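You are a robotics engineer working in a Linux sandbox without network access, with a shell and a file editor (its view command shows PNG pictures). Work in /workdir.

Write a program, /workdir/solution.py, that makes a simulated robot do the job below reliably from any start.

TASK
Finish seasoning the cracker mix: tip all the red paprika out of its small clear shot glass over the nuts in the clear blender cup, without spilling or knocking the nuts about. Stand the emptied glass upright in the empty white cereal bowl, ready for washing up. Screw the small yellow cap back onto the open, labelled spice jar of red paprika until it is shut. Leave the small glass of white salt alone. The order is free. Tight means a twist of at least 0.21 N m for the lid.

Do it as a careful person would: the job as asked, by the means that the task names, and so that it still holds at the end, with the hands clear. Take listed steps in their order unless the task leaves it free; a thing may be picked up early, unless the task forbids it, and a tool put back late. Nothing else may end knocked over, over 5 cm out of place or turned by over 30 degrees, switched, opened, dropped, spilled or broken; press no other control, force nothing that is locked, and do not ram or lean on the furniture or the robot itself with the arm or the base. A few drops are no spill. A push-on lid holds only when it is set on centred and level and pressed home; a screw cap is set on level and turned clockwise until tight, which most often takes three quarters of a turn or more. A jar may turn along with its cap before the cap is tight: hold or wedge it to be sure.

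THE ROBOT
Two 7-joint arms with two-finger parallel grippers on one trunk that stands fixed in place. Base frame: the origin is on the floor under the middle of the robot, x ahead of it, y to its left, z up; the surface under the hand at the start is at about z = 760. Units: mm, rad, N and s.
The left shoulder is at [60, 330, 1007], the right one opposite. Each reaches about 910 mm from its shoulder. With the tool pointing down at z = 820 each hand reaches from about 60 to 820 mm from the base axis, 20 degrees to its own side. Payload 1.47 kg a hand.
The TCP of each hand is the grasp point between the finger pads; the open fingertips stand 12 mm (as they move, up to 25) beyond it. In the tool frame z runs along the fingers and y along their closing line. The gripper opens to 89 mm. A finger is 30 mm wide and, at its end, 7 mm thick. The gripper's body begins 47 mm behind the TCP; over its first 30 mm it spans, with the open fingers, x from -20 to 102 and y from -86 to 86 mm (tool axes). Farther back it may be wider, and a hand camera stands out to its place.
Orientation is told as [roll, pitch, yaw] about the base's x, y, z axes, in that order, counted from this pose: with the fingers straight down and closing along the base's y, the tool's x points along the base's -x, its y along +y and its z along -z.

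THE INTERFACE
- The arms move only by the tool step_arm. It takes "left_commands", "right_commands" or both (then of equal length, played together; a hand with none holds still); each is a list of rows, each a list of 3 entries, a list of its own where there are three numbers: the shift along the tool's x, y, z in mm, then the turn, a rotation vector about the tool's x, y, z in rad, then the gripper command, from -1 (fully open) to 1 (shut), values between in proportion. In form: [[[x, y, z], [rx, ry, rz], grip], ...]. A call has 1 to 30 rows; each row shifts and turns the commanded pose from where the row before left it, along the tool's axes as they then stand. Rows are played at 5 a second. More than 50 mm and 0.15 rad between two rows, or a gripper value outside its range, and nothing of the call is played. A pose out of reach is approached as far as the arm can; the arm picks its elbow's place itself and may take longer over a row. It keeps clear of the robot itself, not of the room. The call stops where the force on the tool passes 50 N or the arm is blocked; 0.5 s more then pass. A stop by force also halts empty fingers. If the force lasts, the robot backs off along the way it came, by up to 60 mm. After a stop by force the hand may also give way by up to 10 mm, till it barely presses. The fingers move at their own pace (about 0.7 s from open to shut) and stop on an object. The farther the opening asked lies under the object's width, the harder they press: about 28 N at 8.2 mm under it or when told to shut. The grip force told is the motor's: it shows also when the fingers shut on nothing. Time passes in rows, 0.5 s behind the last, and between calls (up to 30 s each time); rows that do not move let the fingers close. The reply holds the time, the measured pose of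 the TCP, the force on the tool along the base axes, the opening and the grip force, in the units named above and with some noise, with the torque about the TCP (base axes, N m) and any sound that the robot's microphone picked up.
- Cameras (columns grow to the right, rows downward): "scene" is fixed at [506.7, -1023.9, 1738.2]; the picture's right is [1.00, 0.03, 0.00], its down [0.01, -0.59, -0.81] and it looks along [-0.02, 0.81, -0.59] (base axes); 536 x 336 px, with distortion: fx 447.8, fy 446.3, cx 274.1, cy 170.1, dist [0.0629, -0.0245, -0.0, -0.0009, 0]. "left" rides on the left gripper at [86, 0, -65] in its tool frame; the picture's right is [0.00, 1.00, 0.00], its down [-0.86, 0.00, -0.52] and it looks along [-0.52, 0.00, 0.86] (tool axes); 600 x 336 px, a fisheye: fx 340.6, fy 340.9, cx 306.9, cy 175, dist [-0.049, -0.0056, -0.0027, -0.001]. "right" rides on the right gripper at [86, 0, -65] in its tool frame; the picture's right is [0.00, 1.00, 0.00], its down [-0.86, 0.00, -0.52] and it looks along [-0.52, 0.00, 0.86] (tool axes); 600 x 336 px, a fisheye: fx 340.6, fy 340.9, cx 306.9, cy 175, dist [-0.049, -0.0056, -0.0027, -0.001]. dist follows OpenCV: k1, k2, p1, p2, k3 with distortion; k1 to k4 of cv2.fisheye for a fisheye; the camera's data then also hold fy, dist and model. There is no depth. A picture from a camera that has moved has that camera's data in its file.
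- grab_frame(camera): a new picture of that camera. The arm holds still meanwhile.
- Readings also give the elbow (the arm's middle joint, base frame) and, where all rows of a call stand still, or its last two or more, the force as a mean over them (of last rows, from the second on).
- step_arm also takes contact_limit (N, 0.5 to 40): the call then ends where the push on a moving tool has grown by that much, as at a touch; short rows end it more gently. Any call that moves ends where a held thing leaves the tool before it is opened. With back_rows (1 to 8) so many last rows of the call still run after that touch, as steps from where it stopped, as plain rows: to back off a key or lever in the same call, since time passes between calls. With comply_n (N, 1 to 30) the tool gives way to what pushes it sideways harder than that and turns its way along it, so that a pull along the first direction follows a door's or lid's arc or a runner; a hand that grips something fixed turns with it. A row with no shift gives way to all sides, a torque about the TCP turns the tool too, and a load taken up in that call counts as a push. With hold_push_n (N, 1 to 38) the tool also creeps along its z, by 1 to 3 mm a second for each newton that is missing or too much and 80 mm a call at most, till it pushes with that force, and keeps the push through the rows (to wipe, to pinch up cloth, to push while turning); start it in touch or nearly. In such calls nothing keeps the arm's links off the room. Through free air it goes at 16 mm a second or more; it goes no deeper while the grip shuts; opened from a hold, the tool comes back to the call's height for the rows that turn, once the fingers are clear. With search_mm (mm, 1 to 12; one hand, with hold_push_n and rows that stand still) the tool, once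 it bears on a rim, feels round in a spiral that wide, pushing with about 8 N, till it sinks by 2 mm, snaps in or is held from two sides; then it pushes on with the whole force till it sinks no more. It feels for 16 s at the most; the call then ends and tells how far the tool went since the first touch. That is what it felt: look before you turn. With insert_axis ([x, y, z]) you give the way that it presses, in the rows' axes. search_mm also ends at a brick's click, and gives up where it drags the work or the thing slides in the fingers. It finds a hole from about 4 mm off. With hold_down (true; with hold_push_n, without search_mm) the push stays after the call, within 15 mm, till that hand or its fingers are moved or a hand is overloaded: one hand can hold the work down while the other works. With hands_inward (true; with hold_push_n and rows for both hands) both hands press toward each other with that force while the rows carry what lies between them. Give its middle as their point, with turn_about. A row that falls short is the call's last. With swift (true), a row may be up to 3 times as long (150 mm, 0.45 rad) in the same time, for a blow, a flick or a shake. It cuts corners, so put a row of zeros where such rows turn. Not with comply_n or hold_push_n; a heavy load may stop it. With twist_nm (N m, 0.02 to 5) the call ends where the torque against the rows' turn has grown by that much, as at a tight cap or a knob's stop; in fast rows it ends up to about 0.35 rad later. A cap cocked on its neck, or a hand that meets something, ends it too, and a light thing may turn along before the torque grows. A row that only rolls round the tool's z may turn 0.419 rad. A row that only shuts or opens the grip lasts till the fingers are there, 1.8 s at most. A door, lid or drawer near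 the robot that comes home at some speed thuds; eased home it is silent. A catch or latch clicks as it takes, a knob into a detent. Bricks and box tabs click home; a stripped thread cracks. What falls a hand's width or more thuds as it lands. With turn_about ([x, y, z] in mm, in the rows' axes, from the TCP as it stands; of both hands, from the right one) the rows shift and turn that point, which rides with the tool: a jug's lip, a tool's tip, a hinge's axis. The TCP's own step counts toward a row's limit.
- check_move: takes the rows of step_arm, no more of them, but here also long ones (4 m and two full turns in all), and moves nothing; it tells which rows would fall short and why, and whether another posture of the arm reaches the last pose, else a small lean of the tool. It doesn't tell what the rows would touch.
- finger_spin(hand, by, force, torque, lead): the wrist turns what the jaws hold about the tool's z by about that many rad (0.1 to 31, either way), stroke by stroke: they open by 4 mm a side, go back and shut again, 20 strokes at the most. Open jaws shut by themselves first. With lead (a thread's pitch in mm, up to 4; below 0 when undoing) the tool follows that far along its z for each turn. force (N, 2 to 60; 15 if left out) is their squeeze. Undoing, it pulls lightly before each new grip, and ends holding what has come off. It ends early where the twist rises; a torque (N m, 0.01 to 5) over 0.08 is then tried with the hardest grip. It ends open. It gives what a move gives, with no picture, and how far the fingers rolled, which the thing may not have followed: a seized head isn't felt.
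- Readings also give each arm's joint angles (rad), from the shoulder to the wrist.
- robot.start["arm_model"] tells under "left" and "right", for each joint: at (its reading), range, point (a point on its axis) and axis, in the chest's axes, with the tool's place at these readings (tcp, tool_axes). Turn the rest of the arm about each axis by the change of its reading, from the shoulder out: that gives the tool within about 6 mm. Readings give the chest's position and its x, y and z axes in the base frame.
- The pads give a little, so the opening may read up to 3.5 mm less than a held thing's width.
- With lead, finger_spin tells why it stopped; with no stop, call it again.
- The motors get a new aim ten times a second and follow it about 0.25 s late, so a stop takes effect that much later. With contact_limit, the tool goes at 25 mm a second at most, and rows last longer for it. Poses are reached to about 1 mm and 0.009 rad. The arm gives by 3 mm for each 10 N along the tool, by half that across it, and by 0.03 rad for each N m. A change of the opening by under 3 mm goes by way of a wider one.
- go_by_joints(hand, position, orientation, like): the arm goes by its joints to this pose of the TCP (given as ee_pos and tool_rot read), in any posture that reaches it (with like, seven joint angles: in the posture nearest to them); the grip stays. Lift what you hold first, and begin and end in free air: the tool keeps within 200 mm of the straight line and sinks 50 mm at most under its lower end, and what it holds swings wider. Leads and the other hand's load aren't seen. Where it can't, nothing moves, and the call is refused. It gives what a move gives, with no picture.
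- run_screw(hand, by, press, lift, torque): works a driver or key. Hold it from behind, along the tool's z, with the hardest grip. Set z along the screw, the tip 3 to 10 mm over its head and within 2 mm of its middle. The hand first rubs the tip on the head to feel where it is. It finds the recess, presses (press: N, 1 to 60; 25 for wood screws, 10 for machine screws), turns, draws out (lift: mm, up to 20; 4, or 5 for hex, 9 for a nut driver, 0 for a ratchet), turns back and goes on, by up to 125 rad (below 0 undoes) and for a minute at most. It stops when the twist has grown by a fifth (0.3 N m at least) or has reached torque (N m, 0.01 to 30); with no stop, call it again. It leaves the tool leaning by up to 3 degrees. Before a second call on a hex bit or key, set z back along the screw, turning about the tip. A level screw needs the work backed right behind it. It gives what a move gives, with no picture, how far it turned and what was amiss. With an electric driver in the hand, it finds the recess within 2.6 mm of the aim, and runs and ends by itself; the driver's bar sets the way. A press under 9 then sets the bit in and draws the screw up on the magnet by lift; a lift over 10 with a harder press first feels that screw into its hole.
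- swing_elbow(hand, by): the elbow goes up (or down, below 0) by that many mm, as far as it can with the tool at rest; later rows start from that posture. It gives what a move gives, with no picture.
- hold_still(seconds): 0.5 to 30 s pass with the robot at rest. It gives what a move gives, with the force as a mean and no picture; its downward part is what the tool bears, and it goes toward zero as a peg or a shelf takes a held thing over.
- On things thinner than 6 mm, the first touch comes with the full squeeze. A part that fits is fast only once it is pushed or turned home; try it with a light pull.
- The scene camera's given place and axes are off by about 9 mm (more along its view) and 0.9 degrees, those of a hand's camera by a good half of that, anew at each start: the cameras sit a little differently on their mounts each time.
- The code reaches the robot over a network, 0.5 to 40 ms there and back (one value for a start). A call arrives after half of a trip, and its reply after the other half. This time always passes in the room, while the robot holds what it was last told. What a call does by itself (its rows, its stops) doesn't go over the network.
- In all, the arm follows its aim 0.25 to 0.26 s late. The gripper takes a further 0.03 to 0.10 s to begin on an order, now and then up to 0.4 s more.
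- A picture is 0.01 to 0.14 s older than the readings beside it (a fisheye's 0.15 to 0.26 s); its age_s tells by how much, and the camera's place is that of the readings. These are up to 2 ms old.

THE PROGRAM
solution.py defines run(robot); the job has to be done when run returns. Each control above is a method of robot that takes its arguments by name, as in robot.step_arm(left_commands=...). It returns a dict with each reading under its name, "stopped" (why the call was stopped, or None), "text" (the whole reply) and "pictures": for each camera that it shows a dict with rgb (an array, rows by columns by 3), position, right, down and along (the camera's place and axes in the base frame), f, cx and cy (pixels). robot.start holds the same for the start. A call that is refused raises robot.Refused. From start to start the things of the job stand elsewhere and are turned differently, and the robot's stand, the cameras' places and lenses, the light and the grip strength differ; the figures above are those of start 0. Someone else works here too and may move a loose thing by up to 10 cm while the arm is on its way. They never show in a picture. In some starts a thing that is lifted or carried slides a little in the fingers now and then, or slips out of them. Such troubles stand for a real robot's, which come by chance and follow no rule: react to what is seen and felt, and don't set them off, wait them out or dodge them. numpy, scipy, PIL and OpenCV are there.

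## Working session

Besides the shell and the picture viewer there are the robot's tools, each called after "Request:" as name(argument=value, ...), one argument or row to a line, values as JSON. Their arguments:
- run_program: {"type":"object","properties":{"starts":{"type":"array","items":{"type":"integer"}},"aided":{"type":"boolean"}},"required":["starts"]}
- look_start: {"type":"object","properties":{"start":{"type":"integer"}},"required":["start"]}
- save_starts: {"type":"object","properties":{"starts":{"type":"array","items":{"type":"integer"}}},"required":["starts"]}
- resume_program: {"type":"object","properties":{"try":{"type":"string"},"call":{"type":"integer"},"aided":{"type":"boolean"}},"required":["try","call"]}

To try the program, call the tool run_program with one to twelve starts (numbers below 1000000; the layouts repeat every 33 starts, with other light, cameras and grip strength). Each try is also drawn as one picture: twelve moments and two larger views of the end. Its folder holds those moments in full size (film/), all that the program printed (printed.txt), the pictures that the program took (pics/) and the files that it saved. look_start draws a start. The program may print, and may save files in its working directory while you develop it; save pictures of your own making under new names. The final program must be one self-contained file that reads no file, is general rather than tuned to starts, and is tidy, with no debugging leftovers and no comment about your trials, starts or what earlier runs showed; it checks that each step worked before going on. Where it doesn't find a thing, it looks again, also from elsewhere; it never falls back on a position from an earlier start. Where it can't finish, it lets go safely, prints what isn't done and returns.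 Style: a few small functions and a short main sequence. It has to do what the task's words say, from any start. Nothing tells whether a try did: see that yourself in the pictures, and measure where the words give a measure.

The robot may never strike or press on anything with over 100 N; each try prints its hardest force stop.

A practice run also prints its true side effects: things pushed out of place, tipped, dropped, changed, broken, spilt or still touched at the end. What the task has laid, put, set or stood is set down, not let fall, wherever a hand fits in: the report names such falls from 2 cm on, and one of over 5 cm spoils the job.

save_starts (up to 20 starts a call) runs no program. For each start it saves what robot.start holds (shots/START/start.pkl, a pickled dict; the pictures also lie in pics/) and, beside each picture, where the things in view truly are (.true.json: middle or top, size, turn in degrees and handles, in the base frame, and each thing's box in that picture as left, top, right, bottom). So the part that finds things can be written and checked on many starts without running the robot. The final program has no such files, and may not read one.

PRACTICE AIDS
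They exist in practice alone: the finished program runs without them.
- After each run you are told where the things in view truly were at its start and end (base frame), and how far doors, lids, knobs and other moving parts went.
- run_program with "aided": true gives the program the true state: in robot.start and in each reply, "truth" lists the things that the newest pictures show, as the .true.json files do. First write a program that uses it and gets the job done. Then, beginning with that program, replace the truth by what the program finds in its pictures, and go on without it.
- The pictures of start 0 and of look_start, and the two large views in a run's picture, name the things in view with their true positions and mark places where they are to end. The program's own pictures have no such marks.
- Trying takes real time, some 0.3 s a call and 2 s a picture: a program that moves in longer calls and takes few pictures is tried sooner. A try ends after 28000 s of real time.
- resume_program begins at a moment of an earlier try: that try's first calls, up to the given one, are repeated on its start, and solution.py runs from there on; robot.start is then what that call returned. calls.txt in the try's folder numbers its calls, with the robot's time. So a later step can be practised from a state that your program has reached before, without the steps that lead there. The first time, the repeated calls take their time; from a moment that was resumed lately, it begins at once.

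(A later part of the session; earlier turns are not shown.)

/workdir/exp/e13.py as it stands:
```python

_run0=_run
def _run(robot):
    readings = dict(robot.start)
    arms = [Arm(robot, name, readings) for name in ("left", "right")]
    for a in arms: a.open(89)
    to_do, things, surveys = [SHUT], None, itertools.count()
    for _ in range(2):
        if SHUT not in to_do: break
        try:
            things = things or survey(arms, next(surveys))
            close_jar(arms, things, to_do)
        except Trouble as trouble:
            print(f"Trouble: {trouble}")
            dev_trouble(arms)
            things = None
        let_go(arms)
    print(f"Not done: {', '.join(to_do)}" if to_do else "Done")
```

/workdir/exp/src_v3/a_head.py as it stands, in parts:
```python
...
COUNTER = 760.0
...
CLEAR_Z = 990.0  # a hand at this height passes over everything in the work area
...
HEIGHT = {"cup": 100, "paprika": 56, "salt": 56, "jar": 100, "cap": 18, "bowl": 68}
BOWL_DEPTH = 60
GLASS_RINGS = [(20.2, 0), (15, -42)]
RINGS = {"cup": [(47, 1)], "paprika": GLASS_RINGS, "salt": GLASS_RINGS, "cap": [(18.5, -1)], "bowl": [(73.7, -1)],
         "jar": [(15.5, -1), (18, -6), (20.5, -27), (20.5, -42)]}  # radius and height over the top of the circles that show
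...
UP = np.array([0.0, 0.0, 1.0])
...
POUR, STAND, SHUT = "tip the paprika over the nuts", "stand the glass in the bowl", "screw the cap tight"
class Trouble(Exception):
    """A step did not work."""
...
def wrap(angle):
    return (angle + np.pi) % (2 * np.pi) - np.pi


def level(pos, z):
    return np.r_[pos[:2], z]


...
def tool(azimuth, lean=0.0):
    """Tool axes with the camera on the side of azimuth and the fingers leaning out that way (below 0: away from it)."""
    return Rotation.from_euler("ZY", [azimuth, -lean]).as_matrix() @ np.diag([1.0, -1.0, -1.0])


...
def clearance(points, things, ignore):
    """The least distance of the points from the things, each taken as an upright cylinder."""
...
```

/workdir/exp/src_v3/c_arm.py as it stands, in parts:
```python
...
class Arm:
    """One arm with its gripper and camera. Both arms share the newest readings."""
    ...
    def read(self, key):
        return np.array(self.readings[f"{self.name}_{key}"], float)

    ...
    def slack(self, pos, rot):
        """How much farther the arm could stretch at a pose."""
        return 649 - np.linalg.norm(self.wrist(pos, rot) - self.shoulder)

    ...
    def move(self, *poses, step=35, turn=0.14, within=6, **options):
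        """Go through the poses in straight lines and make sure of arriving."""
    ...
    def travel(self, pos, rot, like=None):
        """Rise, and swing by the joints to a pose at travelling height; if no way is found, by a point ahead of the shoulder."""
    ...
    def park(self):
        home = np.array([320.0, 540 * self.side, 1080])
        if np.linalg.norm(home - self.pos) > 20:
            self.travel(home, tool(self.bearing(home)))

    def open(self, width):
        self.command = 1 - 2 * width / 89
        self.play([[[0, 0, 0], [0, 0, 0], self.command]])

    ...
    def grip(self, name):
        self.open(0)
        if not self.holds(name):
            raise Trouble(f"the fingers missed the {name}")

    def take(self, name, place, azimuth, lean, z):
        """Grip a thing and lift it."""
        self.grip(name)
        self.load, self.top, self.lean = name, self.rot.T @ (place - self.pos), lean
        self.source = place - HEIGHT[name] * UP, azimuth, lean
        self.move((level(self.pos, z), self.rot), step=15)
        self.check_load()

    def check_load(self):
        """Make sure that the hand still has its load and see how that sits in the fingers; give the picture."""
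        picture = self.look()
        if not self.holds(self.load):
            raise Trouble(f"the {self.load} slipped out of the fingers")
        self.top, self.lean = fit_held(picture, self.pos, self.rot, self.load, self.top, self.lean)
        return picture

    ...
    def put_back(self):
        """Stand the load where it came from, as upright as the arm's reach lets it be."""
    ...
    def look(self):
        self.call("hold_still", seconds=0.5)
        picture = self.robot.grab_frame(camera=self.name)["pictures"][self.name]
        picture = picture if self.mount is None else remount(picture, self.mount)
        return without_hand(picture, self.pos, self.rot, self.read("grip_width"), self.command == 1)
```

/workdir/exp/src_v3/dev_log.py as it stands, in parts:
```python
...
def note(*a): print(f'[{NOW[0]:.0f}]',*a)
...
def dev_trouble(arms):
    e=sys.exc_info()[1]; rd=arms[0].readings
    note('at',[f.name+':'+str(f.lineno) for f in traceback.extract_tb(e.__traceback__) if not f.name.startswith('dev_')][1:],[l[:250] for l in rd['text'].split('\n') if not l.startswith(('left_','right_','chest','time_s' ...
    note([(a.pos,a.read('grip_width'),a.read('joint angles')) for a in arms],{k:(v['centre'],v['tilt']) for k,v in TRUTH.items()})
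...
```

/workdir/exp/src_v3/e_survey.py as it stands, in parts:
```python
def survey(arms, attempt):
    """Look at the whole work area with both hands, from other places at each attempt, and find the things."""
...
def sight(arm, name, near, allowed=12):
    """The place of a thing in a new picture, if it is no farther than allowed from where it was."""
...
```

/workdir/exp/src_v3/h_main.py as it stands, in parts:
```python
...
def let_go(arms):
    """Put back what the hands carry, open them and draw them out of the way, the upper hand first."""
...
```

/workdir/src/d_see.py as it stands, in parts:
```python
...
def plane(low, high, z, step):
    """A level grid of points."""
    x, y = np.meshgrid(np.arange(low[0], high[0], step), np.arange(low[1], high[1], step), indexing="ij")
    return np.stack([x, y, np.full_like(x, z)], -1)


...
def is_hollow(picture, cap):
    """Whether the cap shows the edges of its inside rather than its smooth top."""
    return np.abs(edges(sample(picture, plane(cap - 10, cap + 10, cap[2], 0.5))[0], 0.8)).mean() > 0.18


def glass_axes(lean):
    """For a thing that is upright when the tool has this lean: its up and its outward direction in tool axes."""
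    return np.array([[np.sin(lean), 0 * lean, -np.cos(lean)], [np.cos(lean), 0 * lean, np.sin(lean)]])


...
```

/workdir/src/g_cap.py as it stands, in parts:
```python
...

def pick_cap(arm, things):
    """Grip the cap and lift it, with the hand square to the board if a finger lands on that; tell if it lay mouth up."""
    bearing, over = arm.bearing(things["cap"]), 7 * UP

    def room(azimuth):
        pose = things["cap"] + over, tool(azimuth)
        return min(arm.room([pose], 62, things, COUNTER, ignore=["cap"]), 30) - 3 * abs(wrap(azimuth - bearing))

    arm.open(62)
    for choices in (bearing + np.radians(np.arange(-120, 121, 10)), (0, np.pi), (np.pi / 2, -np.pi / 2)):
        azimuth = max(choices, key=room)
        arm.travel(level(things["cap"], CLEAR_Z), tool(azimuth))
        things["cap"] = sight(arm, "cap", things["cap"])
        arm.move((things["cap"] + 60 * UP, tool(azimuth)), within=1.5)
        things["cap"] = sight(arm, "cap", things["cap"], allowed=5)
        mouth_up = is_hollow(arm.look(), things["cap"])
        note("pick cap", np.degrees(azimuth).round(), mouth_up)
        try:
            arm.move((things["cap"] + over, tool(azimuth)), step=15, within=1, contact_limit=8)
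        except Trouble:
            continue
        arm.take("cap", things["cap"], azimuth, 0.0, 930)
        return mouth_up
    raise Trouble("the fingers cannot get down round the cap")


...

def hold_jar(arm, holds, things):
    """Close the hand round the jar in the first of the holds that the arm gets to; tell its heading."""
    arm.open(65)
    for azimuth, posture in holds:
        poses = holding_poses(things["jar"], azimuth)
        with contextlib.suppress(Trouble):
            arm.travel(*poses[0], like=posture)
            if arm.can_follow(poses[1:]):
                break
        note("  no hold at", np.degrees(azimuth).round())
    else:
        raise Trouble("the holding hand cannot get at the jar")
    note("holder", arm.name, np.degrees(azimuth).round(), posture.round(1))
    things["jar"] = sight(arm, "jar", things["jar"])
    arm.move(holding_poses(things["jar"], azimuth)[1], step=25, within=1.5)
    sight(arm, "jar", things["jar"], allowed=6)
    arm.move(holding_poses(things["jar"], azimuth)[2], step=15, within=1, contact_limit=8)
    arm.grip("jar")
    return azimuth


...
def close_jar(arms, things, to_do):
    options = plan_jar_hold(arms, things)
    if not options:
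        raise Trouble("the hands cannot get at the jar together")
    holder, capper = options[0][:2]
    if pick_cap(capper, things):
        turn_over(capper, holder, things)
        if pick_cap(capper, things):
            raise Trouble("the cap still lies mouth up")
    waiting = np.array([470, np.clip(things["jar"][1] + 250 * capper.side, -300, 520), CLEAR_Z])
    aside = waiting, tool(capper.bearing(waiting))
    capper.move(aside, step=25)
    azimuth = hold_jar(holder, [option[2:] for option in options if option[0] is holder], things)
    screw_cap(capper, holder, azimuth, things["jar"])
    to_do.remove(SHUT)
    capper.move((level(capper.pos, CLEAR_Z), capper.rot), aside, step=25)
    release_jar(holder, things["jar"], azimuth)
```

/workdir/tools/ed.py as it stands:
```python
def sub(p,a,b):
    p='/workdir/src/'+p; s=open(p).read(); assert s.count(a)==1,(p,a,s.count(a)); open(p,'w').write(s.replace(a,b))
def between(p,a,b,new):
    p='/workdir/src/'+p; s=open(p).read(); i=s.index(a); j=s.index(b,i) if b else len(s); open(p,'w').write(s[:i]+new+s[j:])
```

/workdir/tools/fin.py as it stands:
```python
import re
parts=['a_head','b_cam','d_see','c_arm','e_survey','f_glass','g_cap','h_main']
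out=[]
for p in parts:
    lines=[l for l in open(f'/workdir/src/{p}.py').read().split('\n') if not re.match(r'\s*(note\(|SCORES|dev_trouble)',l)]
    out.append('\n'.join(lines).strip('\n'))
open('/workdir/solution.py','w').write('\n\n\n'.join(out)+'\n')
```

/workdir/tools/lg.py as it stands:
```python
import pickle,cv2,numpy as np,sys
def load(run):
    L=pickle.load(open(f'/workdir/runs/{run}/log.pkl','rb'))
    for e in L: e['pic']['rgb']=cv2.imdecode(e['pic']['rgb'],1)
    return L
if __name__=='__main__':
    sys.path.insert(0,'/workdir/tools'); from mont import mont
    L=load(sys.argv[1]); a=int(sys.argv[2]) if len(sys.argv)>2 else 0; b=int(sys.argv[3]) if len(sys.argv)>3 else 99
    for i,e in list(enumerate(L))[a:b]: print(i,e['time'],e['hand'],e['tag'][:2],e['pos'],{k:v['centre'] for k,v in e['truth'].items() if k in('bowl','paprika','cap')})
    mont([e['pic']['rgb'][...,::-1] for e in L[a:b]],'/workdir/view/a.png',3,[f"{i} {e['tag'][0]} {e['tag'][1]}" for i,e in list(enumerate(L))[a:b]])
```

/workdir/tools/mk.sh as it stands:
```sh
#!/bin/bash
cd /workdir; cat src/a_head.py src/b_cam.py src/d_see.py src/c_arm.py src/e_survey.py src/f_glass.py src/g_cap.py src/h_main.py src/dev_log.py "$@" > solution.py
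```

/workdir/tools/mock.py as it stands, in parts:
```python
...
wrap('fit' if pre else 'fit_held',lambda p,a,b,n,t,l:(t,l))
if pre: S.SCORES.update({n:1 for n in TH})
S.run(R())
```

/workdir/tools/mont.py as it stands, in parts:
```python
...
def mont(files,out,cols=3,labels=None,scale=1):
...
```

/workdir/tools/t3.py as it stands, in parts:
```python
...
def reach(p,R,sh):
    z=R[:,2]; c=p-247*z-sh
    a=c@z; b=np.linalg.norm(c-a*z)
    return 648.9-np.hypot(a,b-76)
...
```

View /workdir/runs/034_start215/film.png

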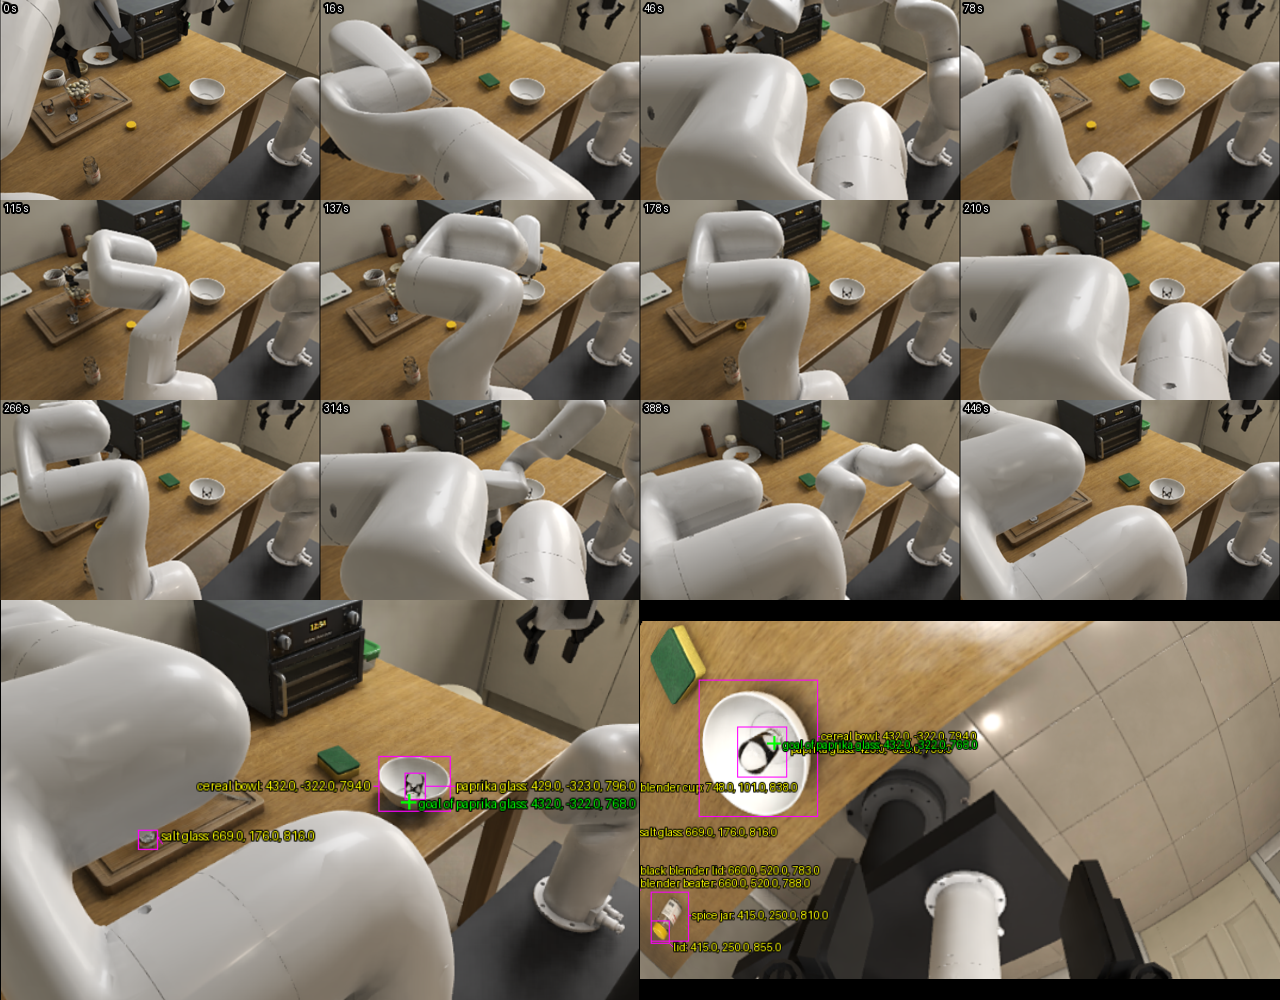

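```bash
cd /workdir; python3 - <<'E'
import sys; sys.path.insert(0,'tools')
from ed import *
between('g_cap.py','def pick_cap(','def hold_jar(','''def plan_cap_grips(arm, things):
    """Headings with room to grip the cap: the best one, and those square to the board, should a finger land on its edge."""
    bearing = arm.bearing(things["cap"])

    def room(azimuth):
        pose = things["cap"] + CAP_GRIP * UP, tool(azimuth)
        return min(arm.room([pose], 62, things, COUNTER, ignore=["cap"]), 30) - 3 * abs(wrap(azimuth - bearing))

    groups = bearing + np.radians(np.arange(-120, 121, 10)), (0, np.pi), (np.pi / 2, -np.pi / 2)
    return [azimuth for group in groups if room(azimuth := max(group, key=room)) > -5]


def pick_cap(arm, things):
    """Grip the cap from above and lift it; tell if it lay mouth up."""
    arm.open(62)
    for azimuth in plan_cap_grips(arm, things):
        arm.travel(level(things["cap"], CLEAR_Z), tool(azimuth))
        things["cap"] = sight(arm, "cap", things["cap"])
        arm.move((things["cap"] + 60 * UP, tool(azimuth)), within=1.5)
        things["cap"] = sight(arm, "cap", things["cap"], allowed=5)
        mouth_up = is_hollow(arm.look(), things["cap"])
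        note("pick cap", np.degrees(azimuth).round(), mouth_up)
        with contextlib.suppress(Trouble):
            arm.move((things["cap"] + CAP_GRIP * UP, tool(azimuth)), step=15, within=1, contact_limit=8)
            break
    else:
        raise Trouble("the fingers cannot get down round the cap")
    arm.take("cap", things["cap"], azimuth, 0.0, 930)
    return mouth_up


def hand_over(giver, taker):
    """Pass the cap from hand to hand, face to face and with the fingers crossed, which turns it end for end."""
    giver.travel(np.array([450.0, 0, CLEAR_Z]), tool(-giver.side * np.pi / 2, 1.8))
    giver.check_load()
    up, out = glass_axes(giver.lean)
    top = giver.pos + giver.rot @ (giver.top - HEIGHT["cap"] * up)
    rot = giver.rot @ np.c_[[0, taker.side, 0], taker.side * out, up]
    taker.open(57)
    taker.travel(top - 130 * rot[:, 2], rot)
    taker.move((top - CAP_GRIP * rot[:, 2], rot), step=15, within=1, contact_limit=8)
    taker.grip("cap")
    note("handover", taker.read("force"), giver.read("force"))
    giver.open(57)
    giver.load, taker.load, taker.source = None, "cap", giver.source
    taker.top, taker.lean = taker.rot.T @ (top - taker.pos), 0.0
    giver.move((giver.pos - 130 * giver.rot[:, 2], giver.rot), step=20)
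    giver.park()


def turn_over(arm, other, things):
    """Have the other hand stand the held cap mouth down on the freest spot of the counter, and pick it up again."""
    hand_over(arm, other)
    spots = plane((340, -80), (470, 90), COUNTER, 20).reshape(-1, 3)
    spot = max(spots, key=lambda spot: clearance(spot[None], things, ["cap"]))
    other.source, things["cap"] = (spot, 0.0, 0.0), spot + HEIGHT["cap"] * UP
    other.travel(level(spot, CLEAR_Z), tool(0))
    other.check_load()
    other.put_back()
    other.park()
    if pick_cap(arm, things):
        raise Trouble("the cap still lies mouth up")


''')
sub('g_cap.py','''        turn_over(capper, holder, things)
        if pick_cap(capper, things):
            raise Trouble("the cap still lies mouth up")
''','''        turn_over(capper, holder, things)
''')
sub('a_head.py','BOWL_DEPTH = 60\n','BOWL_DEPTH = 60\nCAP_GRIP = 7  # how far over its top the TCP is when the fingertips span the cap\n')
E
bash tools/mk.sh exp/e13.py; python3 -c "import solution"
```

```text
(no output)
```

Request:
resume_program(
  try="026_start165",
  call=109,
  aided=true,
)

```text
start 165: the program ran to its end; ended at 414 s after 167 calls; force stops 0; side effects: none; picture: runs/035_start165/film.png
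truly, at the start (base frame, mm): paprika glass middle [894.0, 123.0, 788.0], turned -108.0 degrees; blender cup middle [748.0, 101.0, 838.0], turned -90.0 degrees; bowl top [387.0, -163.0, 768.0], turned -133.0 degrees; spice jar middle [333.0, 167.0, 810.0], turned -51.0 degrees; cereal bowl middle [387.0, -163.0, 794.0], turned -133.0 degrees; lid middle [520.0, 20.0, 769.0], turned -90.0 degrees
truly, at the end (base frame, mm): paprika glass middle [391.0, -160.0, 796.0], turned -112.0 degrees; blender cup middle [748.0, 101.0, 838.0], turned -90.0 degrees; bowl top [387.0, -163.0, 768.0], turned -133.0 degrees; spice jar middle [333.0, 166.0, 810.0], turned -52.0 degrees; lid middle [333.0, 166.0, 855.0], turned 87.0 degrees; blender beater middle [660.0, 520.0, 788.0], turned to -0.0 degrees (shut 0.0, open 360.0)
truly, parts that move: blender beater turns from 0 (shut) to 360 (open) degrees: -0 at the start, -0 to -0 on the way, -0 at the end; dehydrator heat dial turns from 0 (shut) to 300 (open) degrees: 0 at the start, 0 to 0 on the way, 0 at the end; blender switch turns from 0 (shut) to 60 (open) degrees: 0 at the start, 0 to 0 on the way, 0 at the end; pulse button slides from 0 (shut) to 3 (open) mm: -0 at the start, -0 to -0 on the way, -0 at the end
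[230] missing {'paprika': 0.16}
[406] way out True True
Done
```

```bash
cd /workdir; cut -c1-200 runs/035_start165/full.txt | head -50; sed -n 1,30p exp/e3.py | head -5; python3 - <<'E'
import sys; sys.path.insert(0,'tools')
from lg import load; from mont import mont
ims=[];lab=[]
for run in ('034_start215','035_start165'):
    L=load(run)
    for i,e in enumerate(L):
        if e['tag'][0]=='check_load' : ims.append(L[i]['pic']['rgb'][...,::-1]); lab.append(f"{run} {i} {e['hand']} {e['tag'][1]}")
mont(ims,'view/a.png',5,lab,0.6)
E
```

```text
[230] missing {'paprika': 0.16}
[230] found {'cap': (0.64, [0.0, 1.5, 0.0]), 'bowl': (0.64, [0.5, 2.0, 0.0]), 'cup': (0.36, [5.5, -2.5, 0.0]), 'salt': (0.4, [0.5, 0.5, 0.0]), 'jar': (0.27, [0.5, 0.5, 0.0])}
[246] #12 locate cap ['sight', 'pick_cap'] score 0.62 shift 1.1 err [0.5 0.5]
[248] #13 locate cap ['sight', 'pick_cap'] score 0.61 shift 1.1 err [ 0.  -0.5]
[249] pick cap -3.0 True
[257]    . tool 0 w 39.1 f 23.3 true [-0.58 -0.27 16.2 ] tilt 180
[258] #15 held cap centre [-1.03  0.   15.23] lean 0 true [-0.64  0.43 16.3 ] tilt 180 tool 0
[259]    . tool 0 w 39.1 f 23.7 true [-0.36  0.02 16.  ] tilt 180
[265] #16 held cap centre [-2.84  0.   13.73] lean 0 true [-0.43 -0.66 15.82] tilt 77 tool 103
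[276] handover [-1.9 -1.3  3.6] [ 0.6 -0.2 -3.9]
[278]    . tool 103 w 56.9 f 0.1 true [-2.4   0.89 15.87] tilt 77
[289] #17 held cap centre [ 0.24  0.   13.92] lean -1 true [-0.83 -0.25 15.2 ] tilt 1 tool 0
[290]    . tool 1 w 38.8 f 23.7 true [-0.35 -0.23 14.81] tilt 1
[292]    . tool 1 w 38.8 f 24.2 true [-1.24 -0.23 15.42] tilt 1
[297]    . tool 1 w 38.8 f 24.1 true [-0.65  0.27 14.71] tilt 1
[297] set down [-1.1  0.3  1.8]
[298]    . tool 1 w 56.6 f 0.1 true [-0.53  0.27 15.71] tilt 0
[307] #18 locate cap ['sight', 'pick_cap'] score 0.56 shift 1.5 err [0.5 0. ]
[309] #19 locate cap ['sight', 'pick_cap'] score 0.57 shift 0.5 err [0. 0.]
[310] pick cap -34.0 False
[319]    . tool 0 w 39.3 f 24.2 true [-0.25  0.29 15.9 ] tilt 0
[320] #21 held cap centre [ 0.17  0.   16.  ] lean 1 true [-0.25  0.33 15.9 ] tilt 0 tool 0
[323]    . tool 0 w 38.8 f 22.2 true [-0.95 -0.66 15.2 ] tilt 0
[327]   no hold at 0.0
[328] holder right 10.0 [ 1.3  0.7  0.2  2.1 -1.8  1.4  2.7]
[329] #22 locate jar ['sight', 'hold_jar'] score 0.30 shift 1.0 err [ 0.5 -0.5]
[332] #23 locate jar ['sight', 'hold_jar'] score 0.28 shift 2.7 err [-2.  -1.5]
[340]    . tool 0 w 38.8 f 22.4 true [-0.45  0.51 12.9 ] tilt 0
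[341]    . tool 0 w 38.8 f 22.4 true [-0.97 -0.19 13.99] tilt 0
[342] #24 locate jar ['sight', 'seat_cap'] score 0.29 shift 1.4 err [-0.5 -1.5]
[343]    . tool 0 w 38.8 f 22.6 true [-0.57  0.4  12.9 ] tilt 0
[344] #25 held cap centre [-0.29  0.   13.15] lean -1 true [-0.57  0.4  12.9 ] tilt 0 tool 0
[345]    . tool 0 w 38.8 f 22.2 true [-0.8   0.35 13.4 ] tilt 0
[349]    . tool 0 w 38.8 f 22.0 true [-1.16  0.31 13.1 ] tilt 0
[349] touch [ 0.7  1.  11.1] 6.946728932136011
[389] #26 held cap centre [ 0.44  0.   17.66] lean -2 true [ 0.05  0.49 17.3 ] tilt 0 tool 0
[389] turned 254.0 3.6334026665741703 -0.03333333333333338
[400] tighten 0.0 [0.   0.24 0.29 0.3  0.34] [0.01 0.01 0.36] [-0.01  0.03 -0.32]
[406] way out True True
[409] #27 locate cap ['sight', 'release_jar'] score 0.49 shift 1.4 err [-0.5 -0.5]
Done
def run(robot):
    st={'r':robot.start}; L=Arm(robot,'left',st); Rr=Arm(robot,'right',st)
    P=[]
    def snap(a,tag):
        p=a.look(); P.append((tag,a.name,p,{k:v for k,v in st['r'].items() if k not in('pictures','truth')}))
```

View /workdir/view/a.png

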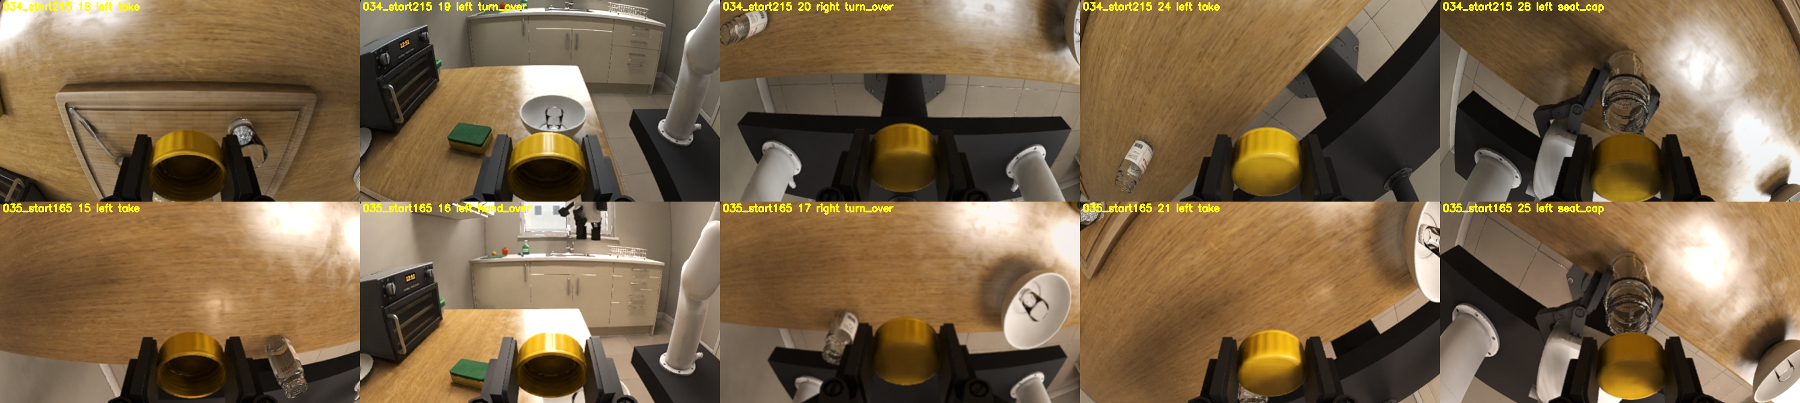

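```bash
cd /workdir; python3 - <<'E'
import sys; sys.path.insert(0,'tools')
from ed import *
between('g_cap.py','def turn_over(','def hold_jar(','''def stand_between_arms(arm, things):
    """Stand the held cap on the freest spot of the counter that both hands reach."""
    spots = plane((340, -80), (470, 90), COUNTER, 20).reshape(-1, 3)
    spot = max(spots, key=lambda spot: clearance(spot[None], things, ["cap"]))
    arm.source, things["cap"] = (spot, 0.0, 0.0), spot + HEIGHT["cap"] * UP
    arm.travel(level(spot, CLEAR_Z), tool(0))
    arm.check_load()
    arm.put_back()
    arm.park()


def fetch_cap(capper, holder, things):
    """Get the cap mouth down into the capping hand, with the other's help if it lies mouth up or out of reach."""
    in_reach = capper.slack(level(things["cap"], CLEAR_Z), tool(0)) > 10
    arm, other = (capper, holder) if in_reach else (holder, capper)
    if pick_cap(arm, things):
        hand_over(arm, other)
        stand_between_arms(other, things)
    elif not in_reach:
        stand_between_arms(arm, things)
    if capper.load is None and pick_cap(capper, things):
        raise Trouble("the cap still lies mouth up")


''')
sub('g_cap.py','''    if pick_cap(capper, things):
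        turn_over(capper, holder, things)
''','''    fetch_cap(capper, holder, things)
''')
E
cat > exp/e14.py <<'E'

_run0=_run
def _run(robot):
    readings = dict(robot.start)
    arms = [Arm(robot, name, readings) for name in ("left", "right")]
    things=survey(arms,0)
    L,R=arms
    # carry the cap far to the right with the right hand, flipped or not
    FLIP=robot.start['right_ee_pos'][0]%2>1
    print('flip',FLIP)
    if FLIP:
        pick_cap(L,things); hand_over(L,R)
    else: pick_cap(R,things)
    spots = plane((480, -330), (620, -180), COUNTER, 20).reshape(-1, 3)
    spots=[s for s in spots if L.slack(level(s,CLEAR_Z),tool(0))<0]
    spot = min(spots, key=lambda spot: -min(60,clearance(spot[None], things, ["cap"]))+0.01*np.hypot(spot[0]-560,spot[1]+190))
    R.source=(spot,0.,0.); R.travel(level(spot, CLEAR_Z), tool(0)); R.check_load(); R.put_back(); R.park()
    print('cap at',spot)
    to_do, things, surveys = [SHUT], None, itertools.count(1)
    for _ in range(2):
        if SHUT not in to_do: break
        try:
            things = things or survey(arms, next(surveys))
            close_jar(arms, things, to_do)
        except Trouble as trouble:
            print(f"Trouble: {trouble}")
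            dev_trouble(arms)
            things = None
        let_go(arms)
    print(f"Not done: {', '.join(to_do)}" if to_do else "Done")
E
bash tools/mk.sh exp/e14.py; python3 -c "import solution"; python3 - <<'E'
import pickle
for s in range(12):
    try: S=pickle.load(open(f'/workdir/shots/{s}/start.pkl','rb')); print(s,S['right_ee_pos'][0]%2>1,end='; ')
    except Exception as e: print(s,e)
E
```

```text
0 False; 1 True; 2 True; 3 True; 4 False; 5 False; 6 True; 7 False; 8 False; 9 False; 10 False; 11 False; 
```

Request:
run_program(
  starts=[1,2,3,4],
  aided=true,
)

```text
start 1: the program ran to its end; ended at 283 s after 180 calls; force stops 0; side effects: none; picture: runs/036_start1/film.png
truly, at the start (base frame, mm): paprika glass middle [662.0, 289.0, 816.0], turned 32.0 degrees; blender cup middle [698.0, 151.0, 838.0], turned -90.0 degrees; bowl top [436.0, -64.0, 768.0], turned 113.0 degrees; spice jar middle [495.0, 187.0, 810.0], turned 161.0 degrees
truly, at the end (base frame, mm): paprika glass middle [662.0, 289.0, 816.0], turned 32.0 degrees; blender cup middle [698.0, 151.0, 838.0], turned -90.0 degrees; bowl top [436.0, -64.0, 768.0], turned 113.0 degrees; spice jar middle [495.0, 187.0, 810.0], turned 161.0 degrees; blender beater middle [610.0, 570.0, 788.0], turned to -0.0 degrees (shut 0.0, open 360.0); black blender lid middle [610.0, 570.0, 783.0], turned -70.0 degrees
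truly, parts that move: blender beater turns from 0 (shut) to 360 (open) degrees: -0 at the start, -0 to -0 on the way, -0 at the end; dehydrator heat dial turns from 0 (shut) to 300 (open) degrees: 0 at the start, 0 to 0 on the way, 0 at the end; dehydrator door turns from 0 (shut) to 125 (open) degrees: 0 at the start, 0 to 0 on the way, 0 at the end
Trouble: the cap is not where it should be
[207] at ['close_jar:899', 'fetch_cap:782', 'pick_cap:736', 'sight:554'] []
Trouble: the cap is not where it should be
[280] at ['close_jar:899', 'fetch_cap:782', 'pick_cap:736', 'sight:554'] []
Not done: screw the cap tight

start 2: the program ran to its end; ended at 461 s after 306 calls; force stops 0; side effects: none; picture: runs/036_start2/film.png
truly, at the start (base frame, mm): paprika glass middle [791.0, 97.0, 816.0], turned -114.0 degrees; blender cup middle [698.0, 51.0, 838.0], turned -90.0 degrees; bowl top [361.0, -394.0, 768.0], turned -33.0 degrees; spice jar middle [315.0, 142.0, 810.0], turned 162.0 degrees
truly, at the end (base frame, mm): paprika glass middle [791.0, 97.0, 816.0], turned -114.0 degrees; blender cup middle [698.0, 51.0, 838.0], turned -90.0 degrees; bowl top [361.0, -394.0, 768.0], turned -33.0 degrees; spice jar middle [315.0, 142.0, 810.0], turned 162.0 degrees; cereal bowl middle [361.0, -394.0, 794.0], turned -33.0 degrees; blender beater middle [610.0, 470.0, 788.0], turned to -0.0 degrees (shut 0.0, open 360.0); black blender lid middle [610.0, 470.0, 783.0], turned -70.0 degrees; wooden spatula middle [570.0, 740.0, 766.0], turned -82.0 degrees; sponge middle [575.0, -335.0, 776.0]
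truly, parts that move: blender beater turns from 0 (shut) to 360 (open) degrees: -0 at the start, -0 to -0 on the way, -0 at the end; pulse button slides from 0 (shut) to 3 (open) mm: -0 at the start, -0 to -0 on the way, -0 at the end; blender switch turns from 0 (shut) to 60 (open) degrees: 0 at the start, 0 to 0 on the way, 0 at the end
Trouble: the left arm was stopped: stopped in row 8 (left hand): the held thing left the tool; the commanded pose is now the measured one
[275] at ['close_jar:899', 'fetch_cap:787', 'pick_cap:744', 'take:484', 'move:427'] ["left joints allow a turn about the tool's z of: [3.665, -3.665]", 'stopped in row 8 (left hand): the held thing left the tool; the commanded pose is now the measured one']
[452] way out True True
Done

start 3: the program ran to its end; ended at 379 s after 250 calls; force stops 0; side effects: none; picture: runs/036_start3/film.png
truly, at the start (base frame, mm): paprika glass middle [689.0, 152.0, 816.0], turned 9.0 degrees; blender cup middle [698.0, 51.0, 838.0], turned -90.0 degrees; bowl top [377.0, -360.0, 768.0], turned 19.0 degrees; spice jar middle [300.0, 71.0, 810.0], turned 60.0 degrees
truly, at the end (base frame, mm): paprika glass middle [689.0, 152.0, 816.0], turned 9.0 degrees; blender cup middle [698.0, 51.0, 838.0], turned -90.0 degrees; bowl top [377.0, -360.0, 768.0], turned 19.0 degrees; spice jar middle [300.0, 71.0, 810.0], turned 59.0 degrees; cereal bowl middle [377.0, -360.0, 794.0], turned 19.0 degrees; blender beater middle [610.0, 470.0, 788.0], turned to -0.0 degrees (shut 0.0, open 360.0); black blender lid middle [610.0, 470.0, 783.0], turned -70.0 degrees; wooden spatula middle [570.0, 740.0, 766.0], turned -82.0 degrees; sponge middle [575.0, -335.0, 776.0]
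truly, parts that move: blender beater turns from 0 (shut) to 360 (open) degrees: -0 at the start, -0 to -0 on the way, -0 at the end
[370] way out True True
Done

start 4: the program ran to its end; ended at 337 s after 230 calls; force stops 0; side effects: none; picture: runs/036_start4/film.png
truly, at the start (base frame, mm): paprika glass middle [835.0, 145.0, 816.0], turned -15.0 degrees; blender cup middle [748.0, 51.0, 838.0], turned -90.0 degrees; bowl top [389.0, -234.0, 768.0], turned -39.0 degrees; spice jar middle [487.0, 257.0, 810.0], turned 2.0 degrees
truly, at the end (base frame, mm): paprika glass middle [835.0, 145.0, 816.0], turned -15.0 degrees; blender cup middle [748.0, 51.0, 838.0], turned -90.0 degrees; bowl top [389.0, -234.0, 768.0], turned -39.0 degrees; spice jar middle [487.0, 257.0, 810.0], turned 1.0 degrees; lid middle [487.0, 257.0, 855.0], turned 24.0 degrees; cereal bowl middle [389.0, -234.0, 794.0], turned -39.0 degrees
truly, parts that move: blender beater turns from 0 (shut) to 360 (open) degrees: -0 at the start, -0 to -0 on the way, -0 at the end; pulse button slides from 0 (shut) to 3 (open) mm: -0 at the start, -0 to -0 on the way, -0 at the end; blender switch turns from 0 (shut) to 60 (open) degrees: 0 at the start, 0 to 0 on the way, 0 at the end
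[327] way out True True
Done
```

```bash
cd /workdir; grep -v "   \. " runs/036_start1/full.txt | cut -c1-250; echo; grep -v "   \. " runs/036_start2/full.txt | cut -c1-250 | sed -n 8,60p;  python3 - <<'E'
import sys; sys.path.insert(0,'tools')
from lg import load; from mont import mont
ims=[];lab=[]
for run in ('036_start1',):
    L=load(run)
    for i,e in enumerate(L):
        if e['tag'][0] in('sight','check_load') : ims.append(L[i]['pic']['rgb'][...,::-1]); lab.append(f"{run} {i} {e['hand']} {e['tag'][1]}")
mont(ims,'view/a.png',3,lab,0.8)
E
```

```text
[56] found {'cap': (0.79, [-1.5, 0.0, 0.0]), 'bowl': (0.73, [-0.5, 2.0, 0.0]), 'cup': (0.43, [3.0, -3.0, 0.0]), 'salt': (0.44, [-0.5, 0.0, 0.0]), 'paprika': (0.43, [-1.5, 0.0, 0.0]), 'jar': (0.22, [-1.0, 0.0, 0.0])}
flip True
[78] #12 locate cap ['sight', 'pick_cap'] score 0.54 shift 1.1 err [-0.5  0.5]
[81] #13 locate cap ['sight', 'pick_cap'] score 0.58 shift 1.1 err [-1.  -0.5]
[82] pick cap 48.0 False
[93] #15 held cap centre [ 0.59  0.   16.49] lean -2 true [ 0.62 -0.48 16.1 ] tilt 0 tool 0
[102] #16 held cap centre [-0.28  0.   15.02] lean -1 true [ 0.82 -0.38 16.09] tilt 103 tool 103
[112] handover [-1.1 -0.3  3.1] [ 1.  -1.1 -3.4]
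[124] #17 held cap centre [-0.89  0.   14.42] lean 0 true [ 0.65  0.23 15.8 ] tilt 179 tool 0
[130] set down [ 0.6  1.  25.6]
cap at [ 560 -190  760]
[187] found {'cap': (0.38, [-2.0, -2.0, -13.0]), 'bowl': (0.73, [-0.5, 2.0, 0.0]), 'cup': (0.4, [3.0, -3.0, 0.0]), 'salt': (0.43, [-2.0, 0.0, 0.0]), 'paprika': (0.4, [-1.5, 0.0, 0.0]), 'jar': (0.24, [-1.0, 0.0, 0.0])}
[204] #30 locate cap ['sight', 'pick_cap'] score 0.35 shift 2.5 err [-4.5 -2. ]
[207] #31 locate cap ['sight', 'pick_cap'] score 0.30 shift 7.8 err [-11.5  -5.5]
Trouble: the cap is not where it should be
[207] at ['close_jar:899', 'fetch_cap:782', 'pick_cap:736', 'sight:554'] []
[207] [(array([ 320.3,  539.9, 1080.1]), array(57.3), array([-0.69, -0.49,  0.01,  2.18,  0.  ,  1.45, -0.  ])), (array([ 556.7, -191.4,  837.7]), array(61.8), array([ 0.27,  0.32,  0.  ,  2.03, -0.  ,  0.8 ,  0.  ]))] {'paprika': ([662.0, 289.0, 816
[261] found {'cap': (0.37, [-2.0, 1.0, -13.0]), 'bowl': (0.73, [-0.5, 2.0, 0.0]), 'cup': (0.41, [3.0, -1.5, 0.0]), 'salt': (0.43, [-2.0, 1.5, 0.0]), 'paprika': (0.39, [-1.5, 1.5, 0.0]), 'jar': (0.26, [-1.0, 0.0, 0.0])}
[276] #44 locate cap ['sight', 'pick_cap'] score 0.37 shift 4.3 err [-4.5 -2.5]
[280] #45 locate cap ['sight', 'pick_cap'] score 0.31 shift 7.8 err [-11.5  -6. ]
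Trouble: the cap is not where it should be
[280] at ['close_jar:899', 'fetch_cap:782', 'pick_cap:736', 'sight:554'] []
[280] [(array([ 320.3,  539.7, 1080.3]), array(57.3), array([-0.69, -0.49,  0.01,  2.18,  0.  ,  1.45,  0.  ])), (array([ 558.7, -190.9,  838.7]), array(61.8), array([ 0.28,  0.32, -0.01,  2.02,  0.01,  0.8 , -0.02]))] {'paprika': ([662.0, 289.0, 816
Not done: screw the cap tight

[110] handover [ 0.6 -0.6  0.3] [ 0.   1.4 -0.8]
[121] #17 held cap centre [ 0.45  0.   14.29] lean 0 true [ 0.07 -0.6  14.8 ] tilt 179 tool 0
[130] set down [-1.3  1.2  1.1]
cap at [ 560 -190  760]
[185] found {'cap': (0.65, [-0.5, 2.5, 0.0]), 'bowl': (0.57, [-0.5, 3.5, 0.0]), 'cup': (0.41, [4.5, -2.0, 0.0]), 'salt': (0.44, [-0.5, -0.5, 0.0]), 'paprika': (0.36, [0.0, 0.0, 0.0]), 'jar': (0.31, [0.5, 1.5, 0.0])}
[201] #30 locate cap ['sight', 'pick_cap'] score 0.61 shift 2.5 err [1.5 1. ]
[204] #31 locate cap ['sight', 'pick_cap'] score 0.61 shift 1.8 err [0. 0.]
[205] pick cap 16.0 True
[213] #33 held cap centre [-3.3  0.  18. ] lean -1 true [-0.79  0.29 16.81] tilt 180 tool 0
[220] #34 held cap centre [-3.32  0.   16.5 ] lean -1 true [-0.7  -0.06 16.38] tilt 76 tool 103
[231] handover [-1.3  0.4  4.2] [ 1.4 -0.1 -4.3]
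[243] #35 held cap centre [-0.08  0.   16.62] lean -1 true [-0.67  0.17 17.4 ] tilt 1 tool 0
[253] set down [-0.1 -0.4  1.4]
[264] #36 locate cap ['sight', 'pick_cap'] score 0.57 shift 1.1 err [ 0.  -0.5]
[267] #37 locate cap ['sight', 'pick_cap'] score 0.58 shift 0.5 err [-0.5 -0.5]
[268] pick cap -47.0 False
Trouble: the left arm was stopped: stopped in row 8 (left hand): the held thing left the tool; the commanded pose is now the measured one
[275] at ['close_jar:899', 'fetch_cap:787', 'pick_cap:744', 'take:484', 'move:427'] ["left joints allow a turn about the tool's z of: [3.665, -3.665]", 'stopped in row 8 (left hand): the held thing left the tool; the commanded pose is now the measure
[275] [(array([437.3, -81.1, 882.2]), array(0.3), array([0.81, 0.37, 0.02, 1.81, 0.  , 0.95, 0.  ])), (array([ 319.9, -540. , 1080.2]), array(56.9), array([-0.71, -0.48,  0.02,  2.17,  0.01,  1.46, -0.01]))] {'paprika': ([791.0, 97.0, 816.0], 0), 'cu
[332] found {'cap': (0.66, [0.0, 0.5, 0.0]), 'bowl': (0.57, [-0.5, 2.0, 0.0]), 'cup': (0.41, [4.5, -3.5, 0.0]), 'salt': (0.45, [1.0, 1.0, 0.0]), 'paprika': (0.42, [0.0, 0.0, 0.0]), 'jar': (0.24, [-1.0, 0.0, 0.0])}
[349] #51 locate cap ['sight', 'pick_cap'] score 0.57 shift 0.5 err [0. 0.]
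[353] #52 locate cap ['sight', 'pick_cap'] score 0.58 shift 1.1 err [-1.  -0.5]
[354] pick cap -49.0 False
[363] #54 held cap centre [ 0.69  0.   22.67] lean -5 true [ 0.32 -0.52 22.6 ] tilt 5 tool 0
[372] holder right 0.0 [ 1.6  0.7 -0.1  2.  -1.5  1.4  2.7]
[373] #55 locate jar ['sight', 'hold_jar'] score 0.31 shift 1.5 err [0.5 0. ]
[376] #56 locate jar ['sight', 'hold_jar'] score 0.27 shift 2.0 err [-1.5  0. ]
[385] #57 locate jar ['sight', 'seat_cap'] score 0.30 shift 0.7 err [ 0.  -0.5]
[388] #58 held cap centre [ 0.51  0.   20.51] lean -5 true [ 0.23 -0.17 20.7 ] tilt 0 tool 0
[394] touch [ 0.15 -0.05 14.2 ] 2.659657172572338
[436] #59 held cap centre [ 0.15  0.   16.33] lean -1 true [-0.56 -0.6  16.7 ] tilt 0 tool 0
[436] turned 254.0 4.366699666641921 -0.01666666666666667
[446] tighten 0.0 [0.   0.21 0.27 0.31 0.32] [ 0.01 -0.02  0.31] [ 0.02 -0.01 -0.34]
[452] way out True True
[456] #60 locate cap ['sight', 'release_jar'] score 0.51 shift 1.1 err [-0.5 -0.5]
Done
```

View /workdir/view/a.png

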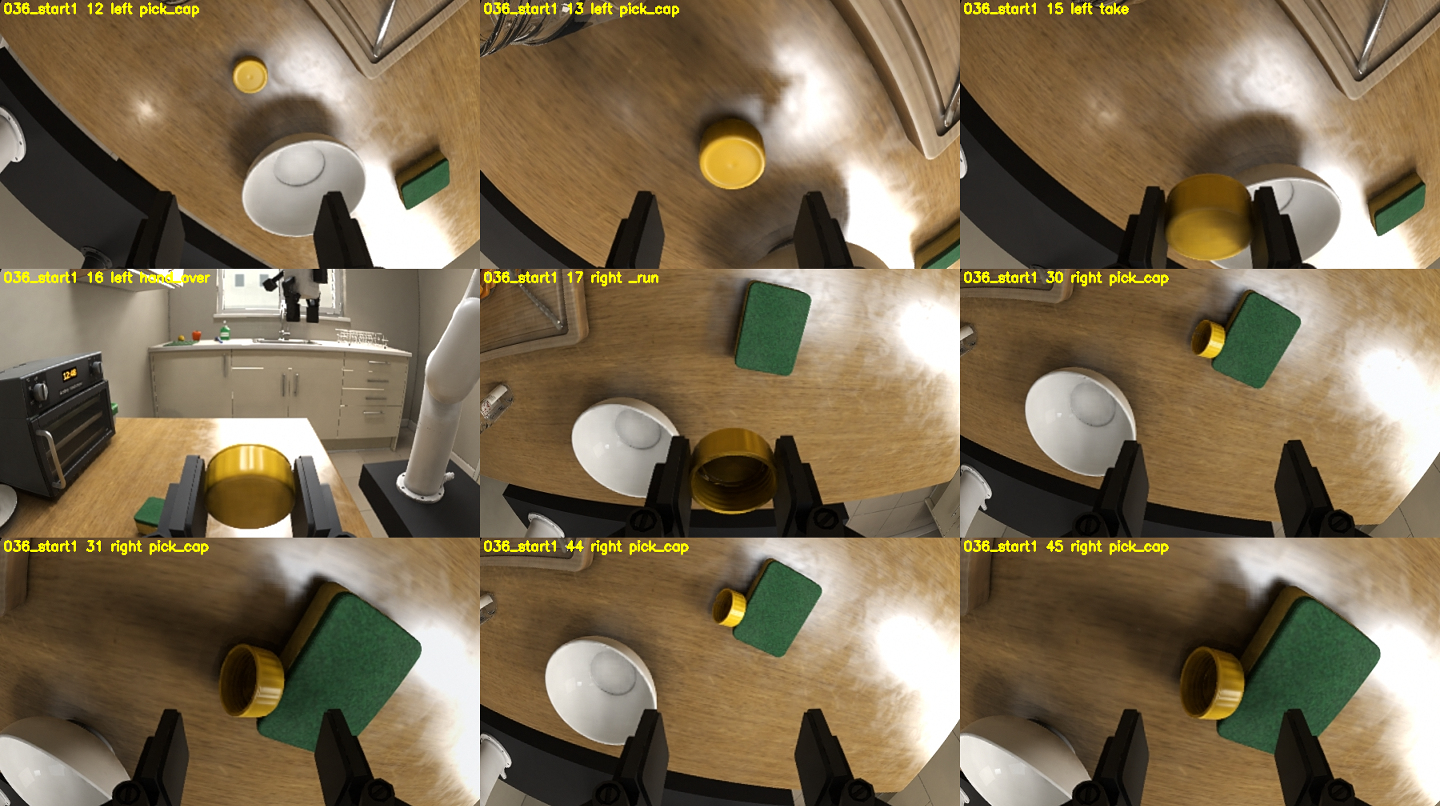

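```bash
cd /workdir; python3 tools/fin.py; wc solution.py; awk 'length>130{print FILENAME":"NR": "length}' solution.py; python3 -m pyflakes solution.py 2>&1 | head; grep -nE "note|SCORES|dev_|truth|open\(.*['\"]" solution.py; python3 tools/mock.py 3; python3 tools/mock.py 7; cp solution.py exp/final_v3.py
```

```text
  937  5663 45524 solution.py
python3.13: No module named pyflakes
Trouble: the cap still lies mouth up
Trouble: the cap still lies mouth up
Trouble: the cap still lies mouth up
Trouble: the cap still lies mouth up
Not done: screw the cap tight
Trouble: the cap still lies mouth up
Trouble: the cap still lies mouth up
Trouble: the cap still lies mouth up
Trouble: the cap still lies mouth up
Not done: screw the cap tight
```

```bash
cd /workdir; sed -i "s/^if pre: S.SCORES/S.is_hollow=lambda *a:False\nif pre: S.SCORES/" tools/mock.py; python3 tools/mock.py 3
```

```text
Done
```

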